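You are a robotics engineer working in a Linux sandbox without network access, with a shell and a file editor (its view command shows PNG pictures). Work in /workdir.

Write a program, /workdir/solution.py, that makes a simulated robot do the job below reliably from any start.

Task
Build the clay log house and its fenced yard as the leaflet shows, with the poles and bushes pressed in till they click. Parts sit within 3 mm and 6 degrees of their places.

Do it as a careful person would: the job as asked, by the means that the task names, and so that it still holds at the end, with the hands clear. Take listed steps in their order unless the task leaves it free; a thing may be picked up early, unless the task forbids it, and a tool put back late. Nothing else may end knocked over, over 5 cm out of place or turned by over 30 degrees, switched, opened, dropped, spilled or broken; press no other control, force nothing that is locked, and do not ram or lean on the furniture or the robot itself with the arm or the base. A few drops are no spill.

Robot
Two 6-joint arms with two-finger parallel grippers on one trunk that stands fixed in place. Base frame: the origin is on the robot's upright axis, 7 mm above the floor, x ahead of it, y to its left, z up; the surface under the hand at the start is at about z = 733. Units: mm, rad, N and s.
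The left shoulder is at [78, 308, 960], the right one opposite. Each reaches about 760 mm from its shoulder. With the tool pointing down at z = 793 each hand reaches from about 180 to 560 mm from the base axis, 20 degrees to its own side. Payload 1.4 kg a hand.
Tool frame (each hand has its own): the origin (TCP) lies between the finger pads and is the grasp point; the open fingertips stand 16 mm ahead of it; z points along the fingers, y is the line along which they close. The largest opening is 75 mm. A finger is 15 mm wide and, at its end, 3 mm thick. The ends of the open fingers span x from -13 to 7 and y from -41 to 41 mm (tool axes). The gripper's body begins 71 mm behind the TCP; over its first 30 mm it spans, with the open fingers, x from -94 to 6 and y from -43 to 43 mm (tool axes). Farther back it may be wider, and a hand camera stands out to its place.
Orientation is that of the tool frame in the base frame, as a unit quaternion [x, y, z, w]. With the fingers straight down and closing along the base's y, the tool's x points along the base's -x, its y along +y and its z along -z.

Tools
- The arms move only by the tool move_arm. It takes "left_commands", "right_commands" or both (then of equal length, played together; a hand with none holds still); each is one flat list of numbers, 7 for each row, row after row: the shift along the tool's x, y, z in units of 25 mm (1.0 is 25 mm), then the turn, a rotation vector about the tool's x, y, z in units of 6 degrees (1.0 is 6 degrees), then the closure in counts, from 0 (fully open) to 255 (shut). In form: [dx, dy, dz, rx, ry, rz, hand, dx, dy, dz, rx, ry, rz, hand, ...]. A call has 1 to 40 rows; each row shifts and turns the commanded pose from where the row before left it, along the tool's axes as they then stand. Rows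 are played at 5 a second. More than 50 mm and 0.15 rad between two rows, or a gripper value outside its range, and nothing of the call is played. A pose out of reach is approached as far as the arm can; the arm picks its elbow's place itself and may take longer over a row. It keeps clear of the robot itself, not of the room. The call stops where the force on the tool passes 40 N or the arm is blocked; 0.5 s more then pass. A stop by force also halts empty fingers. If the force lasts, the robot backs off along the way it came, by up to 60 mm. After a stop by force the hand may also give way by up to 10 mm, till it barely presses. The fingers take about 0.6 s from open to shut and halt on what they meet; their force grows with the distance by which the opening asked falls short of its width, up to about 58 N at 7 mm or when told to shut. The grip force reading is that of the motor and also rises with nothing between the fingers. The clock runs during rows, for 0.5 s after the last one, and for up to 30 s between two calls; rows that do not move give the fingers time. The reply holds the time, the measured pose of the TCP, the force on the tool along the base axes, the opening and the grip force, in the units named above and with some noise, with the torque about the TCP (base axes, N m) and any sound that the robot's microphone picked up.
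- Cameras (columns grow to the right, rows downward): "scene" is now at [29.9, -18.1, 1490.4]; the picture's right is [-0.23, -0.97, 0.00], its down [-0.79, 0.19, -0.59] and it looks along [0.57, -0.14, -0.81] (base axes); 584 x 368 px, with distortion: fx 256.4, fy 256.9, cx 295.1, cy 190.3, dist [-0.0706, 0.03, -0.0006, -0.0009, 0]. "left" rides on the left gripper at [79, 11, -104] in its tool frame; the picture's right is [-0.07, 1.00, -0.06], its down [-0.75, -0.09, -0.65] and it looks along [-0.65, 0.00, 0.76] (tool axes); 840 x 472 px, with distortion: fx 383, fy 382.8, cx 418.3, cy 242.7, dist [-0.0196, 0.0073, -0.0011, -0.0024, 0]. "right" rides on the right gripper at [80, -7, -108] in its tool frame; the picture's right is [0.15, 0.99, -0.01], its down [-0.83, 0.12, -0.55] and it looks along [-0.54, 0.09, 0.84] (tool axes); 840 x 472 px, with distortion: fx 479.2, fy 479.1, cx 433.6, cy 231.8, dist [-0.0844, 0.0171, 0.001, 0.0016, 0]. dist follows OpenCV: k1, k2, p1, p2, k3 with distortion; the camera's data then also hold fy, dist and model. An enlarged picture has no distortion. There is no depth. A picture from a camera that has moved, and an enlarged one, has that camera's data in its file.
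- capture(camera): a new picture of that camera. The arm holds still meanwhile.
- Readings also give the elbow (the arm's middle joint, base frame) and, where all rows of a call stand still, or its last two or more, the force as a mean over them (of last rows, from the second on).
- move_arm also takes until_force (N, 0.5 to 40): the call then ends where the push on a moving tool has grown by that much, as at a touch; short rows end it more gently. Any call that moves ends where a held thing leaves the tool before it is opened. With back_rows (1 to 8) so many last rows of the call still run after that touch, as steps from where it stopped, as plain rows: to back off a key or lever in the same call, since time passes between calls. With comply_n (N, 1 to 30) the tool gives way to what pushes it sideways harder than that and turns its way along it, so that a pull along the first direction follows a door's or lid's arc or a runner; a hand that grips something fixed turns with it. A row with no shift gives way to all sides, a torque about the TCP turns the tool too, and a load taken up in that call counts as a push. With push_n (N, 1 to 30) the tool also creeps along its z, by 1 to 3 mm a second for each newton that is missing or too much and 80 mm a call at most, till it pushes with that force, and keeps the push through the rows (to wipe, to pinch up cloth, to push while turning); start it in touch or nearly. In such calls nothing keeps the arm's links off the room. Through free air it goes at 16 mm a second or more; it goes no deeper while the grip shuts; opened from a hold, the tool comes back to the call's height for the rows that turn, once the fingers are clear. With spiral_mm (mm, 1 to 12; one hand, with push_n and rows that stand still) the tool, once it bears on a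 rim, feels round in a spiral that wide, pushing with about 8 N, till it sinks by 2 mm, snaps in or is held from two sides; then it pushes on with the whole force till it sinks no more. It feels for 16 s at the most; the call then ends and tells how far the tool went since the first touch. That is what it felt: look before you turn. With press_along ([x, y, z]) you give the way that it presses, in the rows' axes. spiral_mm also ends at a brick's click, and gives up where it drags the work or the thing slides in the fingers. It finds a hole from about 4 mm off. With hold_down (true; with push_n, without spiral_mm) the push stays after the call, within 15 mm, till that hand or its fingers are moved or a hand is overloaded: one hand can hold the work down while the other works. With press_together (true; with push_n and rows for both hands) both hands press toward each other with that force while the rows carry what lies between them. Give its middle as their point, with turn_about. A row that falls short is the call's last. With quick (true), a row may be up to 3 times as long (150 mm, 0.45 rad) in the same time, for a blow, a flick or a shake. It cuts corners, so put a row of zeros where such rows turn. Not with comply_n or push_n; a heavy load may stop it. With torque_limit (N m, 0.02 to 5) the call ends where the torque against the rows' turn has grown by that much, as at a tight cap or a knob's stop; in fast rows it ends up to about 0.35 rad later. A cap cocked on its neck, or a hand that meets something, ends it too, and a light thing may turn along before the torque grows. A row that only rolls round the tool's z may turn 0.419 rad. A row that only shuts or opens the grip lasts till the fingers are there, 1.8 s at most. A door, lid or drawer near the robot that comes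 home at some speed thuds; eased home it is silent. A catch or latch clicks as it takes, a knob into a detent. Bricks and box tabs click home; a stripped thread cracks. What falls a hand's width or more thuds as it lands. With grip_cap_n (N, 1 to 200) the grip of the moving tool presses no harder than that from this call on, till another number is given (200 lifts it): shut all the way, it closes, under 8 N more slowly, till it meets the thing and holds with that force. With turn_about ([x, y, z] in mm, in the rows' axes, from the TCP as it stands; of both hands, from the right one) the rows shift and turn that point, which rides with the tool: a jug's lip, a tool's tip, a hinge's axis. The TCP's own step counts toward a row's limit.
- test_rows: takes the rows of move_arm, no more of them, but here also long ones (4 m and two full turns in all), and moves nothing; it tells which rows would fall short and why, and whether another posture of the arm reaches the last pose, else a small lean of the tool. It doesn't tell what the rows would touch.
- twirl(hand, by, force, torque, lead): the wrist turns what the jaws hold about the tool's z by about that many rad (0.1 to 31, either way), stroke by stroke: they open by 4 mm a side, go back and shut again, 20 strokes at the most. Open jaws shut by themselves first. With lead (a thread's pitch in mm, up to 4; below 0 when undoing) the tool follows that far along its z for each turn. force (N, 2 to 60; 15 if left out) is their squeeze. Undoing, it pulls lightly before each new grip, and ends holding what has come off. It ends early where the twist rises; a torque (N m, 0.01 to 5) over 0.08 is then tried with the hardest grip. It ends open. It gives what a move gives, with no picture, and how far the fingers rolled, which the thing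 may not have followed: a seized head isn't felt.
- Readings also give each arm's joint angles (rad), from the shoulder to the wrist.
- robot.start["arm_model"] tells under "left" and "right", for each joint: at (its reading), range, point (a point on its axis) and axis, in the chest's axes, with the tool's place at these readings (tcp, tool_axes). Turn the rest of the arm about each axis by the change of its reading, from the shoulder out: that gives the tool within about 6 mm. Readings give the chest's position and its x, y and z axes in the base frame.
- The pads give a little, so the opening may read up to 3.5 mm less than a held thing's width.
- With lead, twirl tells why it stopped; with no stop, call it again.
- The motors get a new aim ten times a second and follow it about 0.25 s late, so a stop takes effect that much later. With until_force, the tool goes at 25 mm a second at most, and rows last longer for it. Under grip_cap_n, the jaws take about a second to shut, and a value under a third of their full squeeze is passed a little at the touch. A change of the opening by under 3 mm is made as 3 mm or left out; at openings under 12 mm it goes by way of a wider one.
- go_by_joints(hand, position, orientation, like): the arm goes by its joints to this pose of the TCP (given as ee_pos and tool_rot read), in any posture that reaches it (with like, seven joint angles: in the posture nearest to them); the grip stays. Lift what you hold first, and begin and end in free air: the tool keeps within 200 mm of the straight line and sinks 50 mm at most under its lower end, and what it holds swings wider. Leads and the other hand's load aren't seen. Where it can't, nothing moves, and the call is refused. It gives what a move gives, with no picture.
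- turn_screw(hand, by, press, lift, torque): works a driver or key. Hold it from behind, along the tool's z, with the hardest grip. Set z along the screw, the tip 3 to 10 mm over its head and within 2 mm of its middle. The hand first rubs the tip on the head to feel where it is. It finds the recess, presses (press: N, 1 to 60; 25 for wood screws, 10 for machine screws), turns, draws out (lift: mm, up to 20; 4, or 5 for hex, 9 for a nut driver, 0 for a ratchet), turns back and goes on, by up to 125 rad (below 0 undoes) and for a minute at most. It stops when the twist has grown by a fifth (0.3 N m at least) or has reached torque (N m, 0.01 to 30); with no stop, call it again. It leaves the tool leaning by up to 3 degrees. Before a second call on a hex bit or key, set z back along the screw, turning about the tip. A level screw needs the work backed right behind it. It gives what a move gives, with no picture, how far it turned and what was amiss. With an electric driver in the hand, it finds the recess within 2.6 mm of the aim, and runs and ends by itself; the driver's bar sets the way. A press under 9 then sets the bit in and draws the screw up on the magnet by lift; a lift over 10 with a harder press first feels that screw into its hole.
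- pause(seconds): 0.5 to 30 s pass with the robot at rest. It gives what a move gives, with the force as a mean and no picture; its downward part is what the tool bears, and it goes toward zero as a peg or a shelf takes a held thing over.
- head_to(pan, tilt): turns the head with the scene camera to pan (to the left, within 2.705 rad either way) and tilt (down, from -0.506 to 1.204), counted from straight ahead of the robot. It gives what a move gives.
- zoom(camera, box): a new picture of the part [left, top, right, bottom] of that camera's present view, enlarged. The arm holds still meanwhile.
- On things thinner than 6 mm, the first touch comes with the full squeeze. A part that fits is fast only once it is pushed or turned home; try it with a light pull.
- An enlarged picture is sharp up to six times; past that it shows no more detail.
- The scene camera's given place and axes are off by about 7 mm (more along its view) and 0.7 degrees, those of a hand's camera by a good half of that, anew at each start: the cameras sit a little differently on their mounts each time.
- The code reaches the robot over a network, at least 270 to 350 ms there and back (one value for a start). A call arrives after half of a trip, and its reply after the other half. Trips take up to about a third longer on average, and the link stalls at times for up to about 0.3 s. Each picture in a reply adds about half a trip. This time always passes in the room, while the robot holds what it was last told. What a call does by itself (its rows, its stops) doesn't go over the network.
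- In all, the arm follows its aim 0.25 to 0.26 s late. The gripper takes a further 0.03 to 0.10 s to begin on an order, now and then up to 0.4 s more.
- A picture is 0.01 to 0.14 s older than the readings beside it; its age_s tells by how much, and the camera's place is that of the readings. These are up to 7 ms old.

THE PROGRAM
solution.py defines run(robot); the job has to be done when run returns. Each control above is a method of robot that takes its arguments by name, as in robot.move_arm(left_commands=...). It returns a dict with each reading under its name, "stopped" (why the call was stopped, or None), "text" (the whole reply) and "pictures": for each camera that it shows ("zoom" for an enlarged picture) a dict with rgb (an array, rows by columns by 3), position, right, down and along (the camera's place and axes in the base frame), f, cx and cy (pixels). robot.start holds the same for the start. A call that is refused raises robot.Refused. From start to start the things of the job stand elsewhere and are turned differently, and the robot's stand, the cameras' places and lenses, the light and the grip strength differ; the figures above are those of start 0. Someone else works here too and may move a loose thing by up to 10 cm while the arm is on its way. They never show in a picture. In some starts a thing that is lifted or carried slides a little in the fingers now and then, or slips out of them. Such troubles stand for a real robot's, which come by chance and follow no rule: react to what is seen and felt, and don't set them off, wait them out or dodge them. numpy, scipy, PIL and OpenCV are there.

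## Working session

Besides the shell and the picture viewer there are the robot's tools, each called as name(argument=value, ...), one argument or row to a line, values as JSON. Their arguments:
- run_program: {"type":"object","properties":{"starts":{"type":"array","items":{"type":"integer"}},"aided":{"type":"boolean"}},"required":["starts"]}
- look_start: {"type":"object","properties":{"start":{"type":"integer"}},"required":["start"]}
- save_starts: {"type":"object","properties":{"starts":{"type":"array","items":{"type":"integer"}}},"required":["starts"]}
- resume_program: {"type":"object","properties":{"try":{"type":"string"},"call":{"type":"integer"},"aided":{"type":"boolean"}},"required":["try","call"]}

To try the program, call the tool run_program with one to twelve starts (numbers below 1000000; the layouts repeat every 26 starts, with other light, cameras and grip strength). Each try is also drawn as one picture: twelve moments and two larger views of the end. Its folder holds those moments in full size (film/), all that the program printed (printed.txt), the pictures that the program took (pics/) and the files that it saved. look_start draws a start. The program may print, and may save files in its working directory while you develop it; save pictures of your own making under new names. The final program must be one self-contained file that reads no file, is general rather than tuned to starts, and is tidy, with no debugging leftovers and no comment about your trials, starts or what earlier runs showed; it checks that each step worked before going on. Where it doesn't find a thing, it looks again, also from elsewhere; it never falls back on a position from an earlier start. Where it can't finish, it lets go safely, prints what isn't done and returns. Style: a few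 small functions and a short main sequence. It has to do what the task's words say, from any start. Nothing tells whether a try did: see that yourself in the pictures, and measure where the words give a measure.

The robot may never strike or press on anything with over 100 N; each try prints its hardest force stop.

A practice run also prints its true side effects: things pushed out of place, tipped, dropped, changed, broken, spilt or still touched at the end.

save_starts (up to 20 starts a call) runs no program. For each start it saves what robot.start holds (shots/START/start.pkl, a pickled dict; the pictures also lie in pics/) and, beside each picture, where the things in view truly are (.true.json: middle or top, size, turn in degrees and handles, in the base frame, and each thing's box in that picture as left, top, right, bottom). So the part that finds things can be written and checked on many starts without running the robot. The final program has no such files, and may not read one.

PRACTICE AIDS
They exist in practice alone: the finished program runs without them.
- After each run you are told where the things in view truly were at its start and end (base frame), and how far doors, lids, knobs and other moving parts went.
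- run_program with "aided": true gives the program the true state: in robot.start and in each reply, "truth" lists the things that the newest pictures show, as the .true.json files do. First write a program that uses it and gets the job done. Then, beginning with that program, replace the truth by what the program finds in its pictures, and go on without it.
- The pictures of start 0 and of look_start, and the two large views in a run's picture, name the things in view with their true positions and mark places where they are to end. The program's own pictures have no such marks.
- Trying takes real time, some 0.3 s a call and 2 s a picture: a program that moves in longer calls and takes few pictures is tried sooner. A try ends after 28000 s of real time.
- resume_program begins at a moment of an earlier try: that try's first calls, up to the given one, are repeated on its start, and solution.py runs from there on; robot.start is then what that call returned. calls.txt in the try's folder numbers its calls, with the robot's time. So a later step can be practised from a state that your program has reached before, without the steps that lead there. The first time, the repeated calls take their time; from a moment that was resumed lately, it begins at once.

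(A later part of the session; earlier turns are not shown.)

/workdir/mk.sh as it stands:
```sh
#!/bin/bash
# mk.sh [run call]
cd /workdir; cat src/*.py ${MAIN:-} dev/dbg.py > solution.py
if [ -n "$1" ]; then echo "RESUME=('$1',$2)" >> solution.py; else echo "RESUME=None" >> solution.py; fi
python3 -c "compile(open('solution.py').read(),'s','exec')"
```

View /workdir/runs/048_start60/film.png

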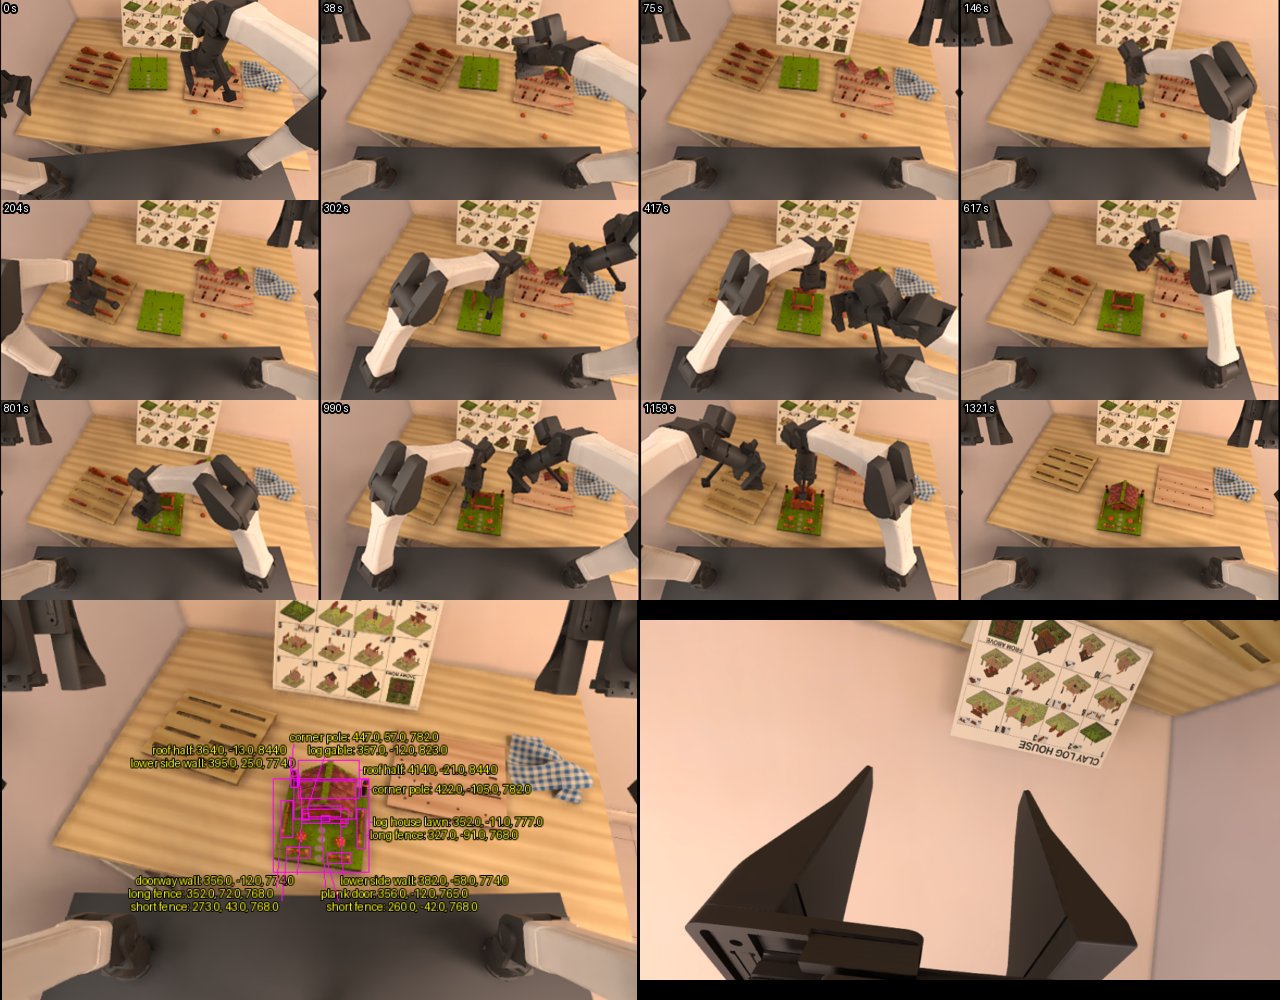

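```bash
cd /workdir; ls runs/048_start60 runs/048_start60/film; cat tools/truth.py | head -60; cp solution.py /tmp/final_048.py
```

```text
runs/048_start60:
calls.txt
film
film.png
pics
printed.txt
solution.py

runs/048_start60/film:
00_0s.png
01_38s.png
02_75s.png
03_146s.png
04_204s.png
05_302s.png
06_417s.png
07_617s.png
08_801s.png
09_990s.png
10_1159s.png
11_1321s.png
import json,sys
def things(s):
    seen={}
    for c in ('scene','left','right'):
        d=json.load(open(f'/workdir/shots/{s}/pics/000_{c}.true.json'))
        for t in d['things']:
            seen[(t['name'],tuple(t['centre']))]=t
    return list(seen.values())
if __name__=="__main__":
  for s in sys.argv[1:]:
    print(s,'; '.join(f"{t['name'].replace(' wall','').replace('log house ','').replace('log ','')} {[int(x) for x in t['centre']]} {t['yaw']:.0f}"+(f" T{t['tilt']}" if t['tilt'] else '') for t in things(s) if t['name'] not in ('long fence',) ).replace(', ',','))
```

```bash
cd /workdir && ./mk.sh && ls dev/drops*
```

```text
dev/drops.off
dev/drops.on
```

run_program(
  starts=[61,62,63,64,65,66,67,68,69,70,71,78],
  aided=true,
)

```text
start 61: the program ran to its end; ended at 1277 s after 842 calls; force stops 0; side effects: none; picture: runs/049_start61/film.png
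truly, at the start (base frame, mm): log house lawn middle [496.0, -29.0, 778.0], turned -110.0 degrees; lower side wall middle [516.0, 382.0, 762.0], turned 72.0 degrees; lower side wall middle [551.0, 116.0, 757.0], turned -27.0 degrees; doorway wall middle [567.0, 351.0, 762.0], turned -107.0 degrees; plain end wall middle [530.0, 235.0, 762.0], turned 72.0 degrees; window wall middle [626.0, 347.0, 757.0], turned 72.0 degrees; window wall middle [585.0, 217.0, 757.0], turned 72.0 degrees; log gable middle [682.0, 329.0, 776.0], turned 72.0 degrees; log gable middle [640.0, 199.0, 776.0], turned 72.0 degrees; plank door middle [401.0, -400.0, 761.0], turned 65.0 degrees; ridge beam middle [215.0, -134.0, 744.0], turned 124.0 degrees; roof half middle [536.0, -259.0, 783.0], turned 81.0 degrees; roof half middle [466.0, -387.0, 783.0], turned 63.0 degrees; long fence middle [481.0, -224.0, 764.0], turned 65.0 degrees; long fence middle [438.0, -320.0, 764.0], turned 65.0 degrees; short fence middle [439.0, -187.0, 764.0], turned 65.0 degrees
truly, at the end (base frame, mm): log house lawn middle [367.0, -27.0, 778.0], turned -106.0 degrees; lower side wall middle [414.0, 4.0, 775.0], turned -16.0 degrees; lower side wall middle [392.0, -77.0, 775.0], turned -16.0 degrees; doorway wall middle [371.0, -28.0, 775.0], turned 74.0 degrees; window wall middle [415.0, 4.0, 806.0], turned -16.0 degrees; log gable middle [435.0, -46.0, 824.0], turned -106.0 degrees; log gable middle [371.0, -28.0, 824.0], turned 75.0 degrees; plank door middle [371.0, -28.0, 766.0], turned -106.0 degrees; roof half middle [427.0, -43.0, 845.0], turned 75.0 degrees; roof half middle [378.0, -30.0, 845.0], turned -105.0 degrees; long fence middle [377.0, 56.0, 769.0], turned -15.0 degrees; long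 fence middle [333.0, -102.0, 769.0], turned -16.0 degrees; short fence middle [296.0, 38.0, 769.0], turned 74.0 degrees; short fence middle [273.0, -45.0, 769.0], turned -106.0 degrees; corner pole middle [426.0, -128.0, 783.0], turned 45.0 degrees; corner pole middle [470.0, 30.0, 783.0], turned 176.0 degrees
real s 2002 cpu 152

start 62: the program ran to its end; ended at 1226 s after 872 calls; force stops 0; side effects: none; picture: runs/049_start62/film.png
truly, at the start (base frame, mm): log house lawn middle [527.0, -43.0, 777.0], turned -77.0 degrees; lower side wall middle [618.0, -392.0, 762.0], turned 94.0 degrees; lower side wall middle [606.0, -257.0, 761.0], turned -86.0 degrees; doorway wall middle [554.0, -396.0, 762.0], turned 93.0 degrees; plain end wall middle [548.0, -260.0, 761.0], turned 94.0 degrees; window wall middle [499.0, -400.0, 757.0], turned -86.0 degrees; window wall middle [396.0, 279.0, 752.0], turned -94.0 degrees; log gable middle [441.0, -403.0, 775.0], turned -86.0 degrees; log gable middle [432.0, -267.0, 775.0], turned -86.0 degrees; plank door middle [520.0, 362.0, 760.0], turned -91.0 degrees; ridge beam middle [609.0, 340.0, 756.0], turned -23.0 degrees; roof half middle [447.0, 173.0, 783.0], turned -94.0 degrees; roof half middle [627.0, -397.0, 776.0], turned 2.0 degrees; long fence middle [516.0, 169.0, 764.0], turned 89.0 degrees; long fence middle [518.0, 274.0, 764.0], turned -91.0 degrees; short fence middle [570.0, 151.0, 764.0], turned -91.0 degrees
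truly, at the end (base frame, mm): log house lawn middle [362.0, 16.0, 777.0], turned -89.0 degrees; lower side wall middle [400.0, -26.0, 774.0], turned 1.0 degrees; doorway wall middle [367.0, 15.0, 774.0], turned -90.0 degrees; window wall middle [399.0, 59.0, 806.0], turned -179.0 degrees; log gable middle [367.0, 16.0, 824.0], turned -90.0 degrees; plank door middle [367.0, 16.0, 765.0], turned 91.0 degrees; ridge beam middle [399.0, 16.0, 854.0], turned 0.0 degrees; roof half middle [374.0, 16.0, 845.0], turned -90.0 degrees; roof half middle [426.0, 16.0, 845.0], turned 90.0 degrees; long fence middle [351.0, -66.0, 769.0], turned -180.0 degrees; long fence middle [349.0, 97.0, 769.0], turned 1.0 degrees; short fence middle [276.0, 58.0, 769.0], turned 90.0 degrees; short fence middle [277.0, -28.0, 769.0], turned 90.0 degrees; corner pole middle [447.0, -65.0, 783.0], turned 15.0 degrees; corner pole middle [446.0, 99.0, 783.0], turned -40.0 degrees; rose bush middle [315.0, -27.0, 764.0], turned 135.0 degrees
real s 1881 cpu 167

start 63: the program ran to its end; ended at 1556 s after 1094 calls; force stops 0; side effects: none; picture: runs/049_start63/film.png
truly, at the start (base frame, mm): log house lawn middle [492.0, 231.0, 770.0], turned -66.0 degrees; lower side wall middle [276.0, 508.0, 754.0], turned 127.0 degrees; lower side wall middle [359.0, 400.0, 754.0], turned 127.0 degrees; doorway wall middle [322.0, 543.0, 754.0], turned 127.0 degrees; plain end wall middle [396.0, 446.0, 754.0], turned 127.0 degrees; window wall middle [368.0, 578.0, 750.0], turned 128.0 degrees; window wall middle [451.0, 470.0, 750.0], turned 127.0 degrees; log gable middle [414.0, 614.0, 768.0], turned 127.0 degrees; log gable middle [497.0, 506.0, 768.0],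 turned 127.0 degrees; plank door middle [559.0, -172.0, 753.0], turned 104.0 degrees; ridge beam middle [454.0, -135.0, 749.0], turned 117.0 degrees; roof half middle [580.0, 8.0, 776.0], turned 105.0 degrees; roof half middle [638.0, -134.0, 769.0], turned -137.0 degrees; long fence middle [511.0, 15.0, 757.0], turned 104.0 degrees; long fence middle [537.0, -87.0, 757.0], turned 104.0 degrees; short fence middle [455.0, 18.0, 757.0], turned 104.0 degrees
truly, at the end (base frame, mm): log house lawn middle [545.0, 269.0, 770.0], turned -35.0 degrees; lower side wall middle [533.0, 323.0, 767.0], turned -125.0 degrees; lower side wall middle [602.0, 275.0, 767.0], turned -125.0 degrees; doorway wall middle [548.0, 272.0, 767.0], turned 145.0 degrees; plain end wall middle [586.0, 326.0, 767.0], turned 145.0 degrees; window wall middle [602.0, 275.0, 799.0], turned -125.0 degrees; window wall middle [533.0, 323.0, 799.0], turned -125.0 degrees; log gable middle [549.0, 272.0, 817.0], turned 145.0 degrees; log gable middle [586.0, 326.0, 817.0], turned 145.0 degrees; plank door middle [548.0, 272.0, 758.0], turned -35.0 degrees; ridge beam middle [568.0, 300.0, 847.0], turned -125.0 degrees; roof half middle [581.0, 319.0, 838.0], turned 145.0 degrees; roof half middle [552.0, 278.0, 838.0], turned -35.0 degrees; long fence middle [606.0, 212.0, 762.0], turned 55.0 degrees; long fence middle [471.0, 306.0, 762.0], turned -125.0 degrees; short fence middle [531.0, 174.0, 762.0], turned -35.0 degrees
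the lawn is not where it was; looking again
the lawn has moved; looking again
real s 3086 cpu 176

start 64: the program ran to its end; ended at 1342 s after 946 calls; force stops 0; side effects: none; picture: runs/049_start64/film.png
truly, at the start (base frame, mm): log house lawn middle [561.0, 60.0, 786.0], turned 169.0 degrees; lower side wall middle [460.0, 432.0, 770.0], turned 80.0 degrees; lower side wall middle [437.0, 298.0, 770.0], turned 80.0 degrees; doorway wall middle [517.0, 423.0, 770.0], turned 80.0 degrees; plain end wall middle [494.0, 289.0, 770.0], turned 80.0 degrees; window wall middle [574.0, 413.0, 766.0], turned 80.0 degrees; window wall middle [551.0, 279.0, 766.0], turned 80.0 degrees; log gable middle [631.0, 403.0, 784.0], turned 80.0 degrees; log gable middle [608.0, 269.0, 784.0], turned 80.0 degrees; plank door middle [579.0, -364.0, 769.0], turned 96.0 degrees; ridge beam middle [522.0, -339.0, 764.0], turned 96.0 degrees; roof half middle [635.0, -180.0, 792.0], turned 97.0 degrees; roof half middle [630.0, -337.0, 790.0], turned 96.0 degrees; long fence middle [560.0, -172.0, 772.0], turned 96.0 degrees; long fence middle [570.0, -276.0, 772.0], turned 96.0 degrees; short fence middle [504.0, -160.0, 772.0], turned 96.0 degrees
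truly, at the end (base frame, mm): log house lawn middle [370.0, -29.0, 786.0], turned 171.0 degrees; lower side wall middle [322.0, -59.0, 783.0], turned -99.0 degrees; lower side wall middle [406.0, -73.0, 783.0], turned -100.0 degrees; doorway wall middle [369.0, -34.0, 783.0], turned -10.0 degrees; plain end wall middle [359.0, -99.0, 783.0], turned 170.0 degrees; window wall middle [322.0, -59.0, 814.0], turned -99.0 degrees; window wall middle [406.0, -73.0, 814.0], turned 80.0 degrees; log gable middle [358.0, -98.0, 833.0], turned -9.0 degrees; log gable middle [370.0, -33.0, 833.0], turned 171.0 degrees; plank door middle [370.0, -34.0, 774.0], turned 171.0 degrees; ridge beam middle [364.0, -66.0, 862.0], turned -100.0 degrees; roof half middle [360.0, -91.0, 853.0], turned -10.0 degrees; roof half middle [368.0, -41.0, 853.0], turned 170.0 degrees; long fence middle [453.0, -30.0, 777.0], turned -99.0 degrees; long fence middle [292.0, -4.0, 777.0], turned 81.0 degrees; short fence middle [427.0, 50.0, 777.0], turned 171.0 degrees
real s 2005 cpu 141

start 65: the program ran to its end; ended at 1967 s after 1136 calls; force stops 0; side effects: none; picture: runs/049_start65/film.png
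truly, at the start (base frame, mm): log house lawn middle [543.0, -115.0, 777.0], turned -130.0 degrees; lower side wall middle [651.0, 220.0, 761.0], turned 60.0 degrees; lower side wall middle [581.0, 103.0, 761.0], turned 59.0 degrees; doorway wall middle [531.0, 133.0, 761.0], turned -121.0 degrees; plain end wall middle [602.0, 250.0, 761.0], turned -121.0 degrees; window wall middle [552.0, 280.0, 757.0], turned -121.0 degrees; window wall middle [482.0, 163.0, 757.0], turned 59.0 degrees; log gable middle [701.0, 190.0, 775.0], turned 59.0 degrees; log gable middle [631.0, 73.0, 775.0], turned 59.0 degrees; plank door middle [422.0, -511.0, 760.0], turned 77.0 degrees; ridge beam middle [332.0, -319.0, 756.0], turned 78.0 degrees; roof half middle [546.0, -348.0, 783.0], turned 74.0 degrees; roof half middle [527.0, -485.0, 776.0], turned 176.0 degrees; long fence middle [467.0, -323.0, 764.0], turned 77.0 degrees; long fence middle [443.0, -425.0, 764.0], turned 77.0 degrees; short fence middle [419.0, -294.0, 764.0], turned 77.0 degrees
truly, at the end (base frame, mm): log house lawn middle [329.0, -4.0, 777.0], turned -133.0 degrees; lower side wall middle [329.0, -60.0, 774.0], turned -43.0 degrees; lower side wall middle [385.0, 1.0, 774.0], turned -43.0 degrees; doorway wall middle [333.0, -7.0, 774.0], turned -133.0 degrees; plain end wall middle [381.0, -53.0, 774.0], turned 48.0 degrees; window wall middle [385.0, 2.0, 806.0], turned 137.0 degrees; window wall middle [328.0, -61.0, 806.0], turned -43.0 degrees; log gable middle [381.0, -52.0, 824.0], turned -133.0 degrees; log gable middle [332.0, -8.0, 824.0], turned -133.0 degrees; plank door middle [333.0, -7.0, 765.0], turned -133.0 degrees; roof half middle [337.0, -12.0, 845.0], turned -132.0 degrees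; roof half middle [375.0, -46.0, 845.0], turned 48.0 degrees; long fence middle [266.0, -55.0, 775.0], turned -43.0 degrees; long fence middle [376.0, 64.0, 769.0], turned 138.0 degrees; short fence middle [295.0, 85.0, 769.0], turned -133.0 degrees; short fence middle [237.0, 23.0, 769.0], turned -133.0 degrees
the long fence does not come to lie handily; looking again
the roof half is not where it was; looking again
the fingers miss the long fence; looking again
the long fence has not stayed in its place; looking again
real s 3042 cpu 669

start 66: the program ran to its end; ended at 1286 s after 890 calls; force stops 0; side effects: none; picture: runs/049_start66/film.png
truly, at the start (base frame, mm): log house lawn middle [566.0, -15.0, 771.0], turned -108.0 degrees; lower side wall middle [499.0, -255.0, 755.0], turned 86.0 degrees; lower side wall middle [490.0, -391.0, 755.0], turned 86.0 degrees; doorway wall middle [557.0, -259.0, 755.0], turned 86.0 degrees; plain end wall middle [548.0, -395.0, 755.0], turned 86.0 degrees; window wall middle [615.0, -263.0, 750.0], turned 86.0 degrees; window wall middle [606.0, -399.0, 750.0], turned 86.0 degrees; log gable middle [673.0, -267.0, 768.0], turned 86.0 degrees; log gable middle [663.0, -403.0, 768.0], turned 86.0 degrees; plank door middle [512.0, 175.0, 754.0], turned 91.0 degrees; ridge beam middle [420.0, -270.0, 737.0], turned -42.0 degrees; roof half middle [575.0, 362.0, 776.0], turned -77.0 degrees; roof half middle [567.0, 220.0, 776.0], turned -90.0 degrees; long fence middle [509.0, 368.0, 757.0], turned 91.0 degrees; long fence middle [510.0, 263.0, 757.0], turned 91.0 degrees; short fence middle [454.0, 384.0, 757.0], turned 91.0 degrees
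truly, at the end (base frame, mm): log house lawn middle [351.0, 14.0, 771.0], turned -103.0 degrees; lower side wall middle [378.0, -35.0, 767.0], turned -13.0 degrees; lower side wall middle [397.0, 47.0, 767.0], turned 168.0 degrees; doorway wall middle [356.0, 13.0, 767.0], turned 77.0 degrees; log gable middle [421.0, -1.0, 817.0], turned 77.0 degrees; log gable middle [356.0, 13.0, 817.0], turned -103.0 degrees; plank door middle [356.0, 14.0, 759.0], turned -103.0 degrees; roof half middle [413.0, 1.0, 838.0], turned 78.0 degrees; roof half middle [364.0, 11.0, 838.0], turned -102.0 degrees; long fence middle [358.0, 97.0, 762.0], turned 167.0 degrees; long fence middle [322.0, -63.0, 762.0], turned -13.0 degrees; short fence middle [258.0, -9.0, 762.0], turned -102.0 degrees; short fence middle [276.0, 75.0, 762.0], turned 77.0 degrees; corner pole middle [451.0, 76.0, 776.0], turned 63.0 degrees; corner pole middle [415.0, -84.0, 776.0], turned -91.0 degrees; rose bush middle [295.0, -16.0, 757.0], turned 179.0 degrees
real s 1891 cpu 160

start 67: the program ran to its end; ended at 1287 s after 882 calls; force stops 0; side effects: none; picture: runs/049_start67/film.png
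truly, at the start (base frame, mm): log house lawn middle [522.0, 75.0, 782.0], turned -72.0 degrees; lower side wall middle [463.0, 464.0, 766.0], turned -77.0 degrees; lower side wall middle [380.0, 305.0, 766.0], turned 103.0 degrees; doorway wall middle [406.0, 451.0, 766.0], turned 103.0 degrees; plain end wall middle [437.0, 318.0, 766.0], turned 103.0 degrees; window wall middle [350.0, 438.0, 761.0], turned -77.0 degrees; window wall middle [493.0, 331.0, 761.0], turned 103.0 degrees; log gable middle [519.0, 477.0, 779.0], turned 103.0 degrees; log gable middle [550.0, 344.0, 779.0], turned 103.0 degrees; plank door middle [607.0, -331.0, 765.0], turned 96.0 degrees; ridge beam middle [550.0, -307.0, 760.0], turned 96.0 degrees; roof half middle [654.0, -148.0, 787.0], turned -85.0 degrees; roof half middle [669.0, -285.0, 787.0], turned 96.0 degrees; long fence middle [585.0, -139.0, 768.0], turned 96.0 degrees; long fence middle [597.0, -244.0, 768.0], turned 96.0 degrees; short fence middle [530.0, -128.0, 768.0], turned 96.0 degrees
truly, at the end (base frame, mm): log house lawn middle [362.0, -13.0, 782.0], turned -67.0 degrees; lower side wall middle [380.0, 41.0, 779.0], turned -157.0 degrees; lower side wall middle [413.0, -37.0, 779.0], turned 23.0 degrees; doorway wall middle [366.0, -11.0, 779.0], turned -67.0 degrees; plain end wall middle [427.0, 15.0, 779.0], turned 113.0 degrees; window wall middle [380.0, 41.0, 810.0], turned 23.0 degrees; window wall middle [413.0, -37.0, 810.0], turned -157.0 degrees; log gable middle [428.0, 14.0, 828.0], turned -68.0 degrees; log gable middle [366.0, -10.0, 828.0], turned 113.0 degrees; plank door middle [366.0, -11.0, 770.0], turned -67.0 degrees; ridge beam middle [395.0, 1.0, 858.0], turned 22.0 degrees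; roof half middle [373.0, -8.0, 849.0], turned -68.0 degrees; roof half middle [421.0, 12.0, 849.0], turned 112.0 degrees; long fence middle [382.0, -93.0, 773.0], turned -157.0 degrees; long fence middle [319.0, 58.0, 773.0], turned -158.0 degrees; short fence middle [298.0, -85.0, 773.0], turned -67.0 degrees
real s 2001 cpu 163

start 68: the program ran to its end; ended at 1331 s after 907 calls; force stops 0; side effects: none; picture: runs/049_start68/film.png
truly, at the start (base frame, mm): log house lawn middle [518.0, 55.0, 782.0], turned -86.0 degrees; lower side wall middle [520.0, -197.0, 766.0], turned -85.0 degrees; lower side wall middle [635.0, -186.0, 766.0], turned -84.0 degrees; doorway wall middle [591.0, -327.0, 766.0], turned -84.0 degrees; plain end wall middle [577.0, -191.0, 766.0], turned -84.0 degrees; window wall middle [533.0, -332.0, 761.0], turned -84.0 degrees; window wall middle [649.0, -321.0, 761.0], turned -84.0 degrees; log gable middle [475.0, -338.0, 780.0], turned -84.0 degrees; log gable middle [462.0, -203.0, 780.0], turned 97.0 degrees; plank door middle [504.0, 458.0, 765.0], turned -92.0 degrees; ridge beam middle [566.0, 428.0, 761.0], turned -93.0 degrees; roof half middle [431.0, 283.0, 788.0], turned -94.0 degrees; roof half middle [435.0, 421.0, 788.0], turned -92.0 degrees; long fence middle [497.0, 265.0, 768.0], turned -92.0 degrees; long fence middle [500.0, 370.0, 768.0], turned -92.0 degrees; short fence middle [550.0, 246.0, 768.0], turned -92.0 degrees
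truly, at the end (base frame, mm): log house lawn middle [375.0, 37.0, 782.0], turned -86.0 degrees; lower side wall middle [410.0, 81.0, 779.0], turned -176.0 degrees; lower side wall middle [415.0, -3.0, 779.0], turned -176.0 degrees; doorway wall middle [379.0, 37.0, 779.0], turned -86.0 degrees; plain end wall middle [445.0, 42.0, 779.0], turned -86.0 degrees; window wall middle [416.0, -3.0, 810.0], turned 4.0 degrees; log gable middle [380.0, 38.0, 828.0], turned 94.0 degrees; plank door middle [380.0, 37.0, 770.0], turned 94.0 degrees; ridge beam middle [412.0, 40.0, 858.0], turned 4.0 degrees; roof half middle [438.0, 42.0, 849.0], turned 94.0 degrees; roof half middle [387.0, 38.0, 849.0], turned -86.0 degrees; long fence middle [368.0, -46.0, 773.0], turned 4.0 degrees; long fence middle [357.0, 118.0, 773.0], turned 3.0 degrees; short fence middle [286.0, 74.0, 773.0], turned -86.0 degrees; short fence middle [293.0, -12.0, 773.0], turned 94.0 degrees; corner pole middle [465.0, -39.0, 787.0], turned -84.0 degrees
real s 1953 cpu 164

start 69: the program ran to its end; ended at 1244 s after 892 calls; force stops 0; side effects: none; picture: runs/049_start69/film.png
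truly, at the start (base frame, mm): log house lawn middle [519.0, 15.0, 773.0], turned -84.0 degrees; lower side wall middle [440.0, -249.0, 757.0], turned 97.0 degrees; lower side wall middle [456.0, -384.0, 757.0], turned 97.0 degrees; doorway wall middle [513.0, -378.0, 757.0], turned -83.0 degrees; plain end wall middle [498.0, -243.0, 757.0], turned -83.0 degrees; window wall middle [555.0, -236.0, 753.0], turned 97.0 degrees; window wall middle [571.0, -371.0, 753.0], turned 97.0 degrees; log gable middle [613.0, -229.0, 771.0], turned 97.0 degrees; log gable middle [629.0, -364.0, 771.0], turned 97.0 degrees; plank door middle [539.0, 192.0, 756.0], turned 78.0 degrees; ridge beam middle [435.0, 280.0, 752.0], turned -85.0 degrees; roof half middle [629.0, 366.0, 779.0], turned 69.0 degrees; roof half middle [603.0, 217.0, 779.0], turned 74.0 degrees; long fence middle [579.0, 381.0, 759.0], turned 78.0 degrees; long fence middle [557.0, 279.0, 759.0], turned 78.0 degrees; short fence middle [530.0, 409.0, 759.0], turned 78.0 degrees
truly, at the end (base frame, mm): log house lawn middle [360.0, 20.0, 773.0], turned -85.0 degrees; lower side wall middle [393.0, 65.0, 770.0], turned 5.0 degrees; doorway wall middle [364.0, 20.0, 770.0], turned 95.0 degrees; window wall middle [394.0, 66.0, 801.0], turned 6.0 degrees; log gable middle [365.0, 21.0, 820.0], turned 95.0 degrees; log gable middle [431.0, 27.0, 820.0], turned -85.0 degrees; plank door middle [365.0, 21.0, 761.0], turned -85.0 degrees; ridge beam middle [398.0, 24.0, 849.0], turned 5.0 degrees; roof half middle [372.0, 22.0, 840.0], turned -85.0 degrees; roof half middle [424.0, 26.0, 840.0], turned 95.0 degrees; long fence middle [356.0, -63.0, 764.0], turned 6.0 degrees; long fence middle [340.0,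 101.0, 764.0], turned -175.0 degrees; short fence middle [279.0, -31.0, 764.0], turned -85.0 degrees; short fence middle [270.0, 55.0, 764.0], turned 95.0 degrees; corner pole middle [436.0, 110.0, 779.0], turned -118.0 degrees; corner pole middle [451.0, -54.0, 779.0], turned 145.0 degrees
real s 1985 cpu 150

start 70: the program ran to its end; ended at 1555 s after 1085 calls; force stops 0; side effects: none; picture: runs/049_start70/film.png
truly, at the start (base frame, mm): log house lawn middle [550.0, 33.0, 785.0], turned -99.0 degrees; lower side wall middle [578.0, 246.0, 769.0], turned 92.0 degrees; lower side wall middle [462.0, 242.0, 769.0], turned 92.0 degrees; doorway wall middle [521.0, 464.0, 764.0], turned -7.0 degrees; plain end wall middle [520.0, 244.0, 769.0], turned 92.0 degrees; window wall middle [573.0, 382.0, 765.0], turned 92.0 degrees; window wall middle [457.0, 378.0, 765.0], turned -88.0 degrees; log gable middle [631.0, 384.0, 783.0], turned 92.0 degrees; log gable middle [636.0, 249.0, 783.0], turned 92.0 degrees; plank door middle [531.0, -392.0, 768.0], turned -92.0 degrees; ridge beam middle [478.0, -359.0, 763.0], turned 87.0 degrees; roof half middle [600.0, -216.0, 791.0], turned 78.0 degrees; roof half middle [587.0, -365.0, 791.0], turned 97.0 degrees; long fence middle [542.0, -199.0, 772.0], turned 87.0 degrees; long fence middle [536.0, -304.0, 772.0], turned 87.0 degrees; short fence middle [489.0, -179.0, 772.0], turned -92.0 degrees
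truly, at the end (base frame, mm): log house lawn middle [359.0, -25.0, 785.0], turned -81.0 degrees; lower side wall middle [389.0, 23.0, 782.0], turned -171.0 degrees; doorway wall middle [364.0, -24.0, 782.0], turned -81.0 degrees; plain end wall middle [429.0, -13.0, 782.0], turned 100.0 degrees; window wall middle [390.0, 23.0, 814.0], turned -171.0 degrees; window wall middle [404.0, -61.0, 814.0], turned -171.0 degrees; log gable middle [429.0, -14.0, 832.0], turned -81.0 degrees; log gable middle [364.0, -24.0, 832.0], turned 99.0 degrees; plank door middle [364.0, -25.0, 773.0], turned -81.0 degrees; roof half middle [371.0, -23.0, 853.0], turned -81.0 degrees; roof half middle [421.0, -16.0, 853.0], turned 99.0 degrees; long fence middle [334.0, 53.0, 777.0], turned 9.0 degrees; long fence middle [361.0, -108.0, 777.0], turned -171.0 degrees; short fence middle [281.0, -82.0, 777.0], turned -81.0 degrees; short fence middle [268.0, 3.0, 777.0], turned 99.0 degrees; corner pole middle [455.0, -93.0, 791.0], turned 125.0 degrees
the roof half does not go in; looking again
real s 2710 cpu 186

start 71: the program ran to its end; ended at 1334 s after 929 calls; force stops 0; side effects: none; picture: runs/049_start71/film.png
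truly, at the start (base frame, mm): log house lawn middle [507.0, 17.0, 771.0], turned -81.0 degrees; lower side wall middle [351.0, 406.0, 755.0], turned 103.0 degrees; lower side wall middle [464.0, 433.0, 755.0], turned 103.0 degrees; doorway wall middle [439.0, 287.0, 755.0], turned 103.0 degrees; plain end wall middle [407.0, 419.0, 755.0], turned 103.0 degrees; window wall middle [382.0, 274.0, 751.0], turned 103.0 degrees; window wall middle [495.0, 300.0, 751.0], turned 103.0 degrees; log gable middle [520.0, 446.0, 769.0], turned 103.0 degrees; log gable middle [551.0, 314.0, 769.0], turned 103.0 degrees; plank door middle [631.0, -345.0, 754.0], turned 100.0 degrees; ridge beam middle [472.0, -336.0, 737.0], turned 103.0 degrees; roof half middle [658.0, -153.0, 777.0], turned 95.0 degrees; roof half middle [688.0, -305.0, 777.0], turned 88.0 degrees; long fence middle [598.0, -155.0, 758.0], turned 100.0 degrees; long fence middle [616.0, -258.0, 758.0], turned 100.0 degrees; short fence middle [542.0, -147.0, 758.0], turned 100.0 degrees
truly, at the end (base frame, mm): log house lawn middle [356.0, -22.0, 771.0], turned -71.0 degrees; lower side wall middle [405.0, -49.0, 768.0], turned 19.0 degrees; lower side wall middle [378.0, 30.0, 768.0], turned 19.0 degrees; doorway wall middle [361.0, -20.0, 768.0], turned 109.0 degrees; plain end wall middle [424.0, 1.0, 768.0], turned 109.0 degrees; window wall middle [405.0, -50.0, 800.0], turned -162.0 degrees; window wall middle [378.0, 30.0, 800.0], turned -162.0 degrees; log gable middle [361.0, -21.0, 818.0], turned 109.0 degrees; log gable middle [423.0, 1.0, 818.0], turned 109.0 degrees; plank door middle [361.0, -21.0, 759.0], turned -71.0 degrees; ridge beam middle [392.0, -10.0, 848.0], turned 19.0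 degrees; roof half middle [415.0, -2.0, 839.0], turned 109.0 degrees; roof half middle [368.0, -19.0, 839.0], turned -71.0 degrees; long fence middle [370.0, -103.0, 763.0], turned -161.0 degrees; long fence middle [318.0, 52.0, 763.0], turned 19.0 degrees; short fence middle [260.0, -9.0, 763.0], turned -71.0 degrees
real s 2092 cpu 158

start 78: the program ran to its end; ended at 1464 s after 960 calls; force stops 0; side effects: none; picture: runs/049_start78/film.png
truly, at the start (base frame, mm): log house lawn middle [485.0, -78.0, 776.0], turned -102.0 degrees; lower side wall middle [561.0, -435.0, 760.0], turned -91.0 degrees; lower side wall middle [447.0, -298.0, 760.0], turned -91.0 degrees; doorway wall middle [464.0, 363.0, 755.0], turned 7.0 degrees; plain end wall middle [505.0, -298.0, 760.0], turned -91.0 degrees; window wall middle [445.0, -434.0, 756.0], turned -91.0 degrees; log gable middle [387.0, -433.0, 774.0], turned -89.0 degrees; log gable middle [389.0, -297.0, 774.0], turned 89.0 degrees; plank door middle [520.0, 302.0, 759.0], turned -92.0 degrees; ridge beam middle [212.0, -451.0, 742.0], turned -20.0 degrees; roof half middle [450.0, 119.0, 782.0], turned -102.0 degrees; roof half middle [468.0, 266.0, 782.0], turned -97.0 degrees; long fence middle [511.0, 109.0, 763.0], turned -92.0 degrees; long fence middle [516.0, 214.0, 763.0], turned -92.0 degrees; short fence middle [565.0, 90.0, 763.0], turned -92.0 degrees; short fence middle [568.0, 167.0, 763.0], turned -93.0 degrees
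truly, at the end (base frame, mm): log house lawn middle [354.0, -1.0, 776.0], turned -111.0 degrees; lower side wall middle [404.0, 24.0, 773.0], turned 159.0 degrees; doorway wall middle [358.0, -3.0, 773.0], turned -111.0 degrees; window wall middle [405.0, 25.0, 805.0], turned -21.0 degrees; log gable middle [360.0, -2.0, 823.0], turned -111.0 degrees; plank door middle [359.0, -2.0, 764.0], turned 68.0 degrees; ridge beam middle [390.0, -15.0, 852.0], turned 158.0 degrees; roof half middle [366.0, -5.0, 844.0], turned -112.0 degrees; roof half middle [413.0, -24.0, 844.0], turned 68.0 degrees; long fence middle [313.0, -73.0, 768.0], turned -21.0 degrees; long fence middle [373.0, 80.0, 768.0], turned -21.0 degrees; short fence middle [259.0, -10.0, 768.0], turned 69.0 degrees; short fence middle [290.0, 70.0, 768.0], turned 69.0 degrees; corner pole middle [403.0, -108.0, 782.0], turned -69.0 degrees; corner pole middle [462.0, 45.0, 782.0], turned -82.0 degrees; rose bush middle [294.0, -23.0, 762.0], turned -94.0 degrees
stopped in row 6 (left hand): the held thing left the tool; the commanded pose is now the measured one; looking again
real s 2238 cpu 223
```

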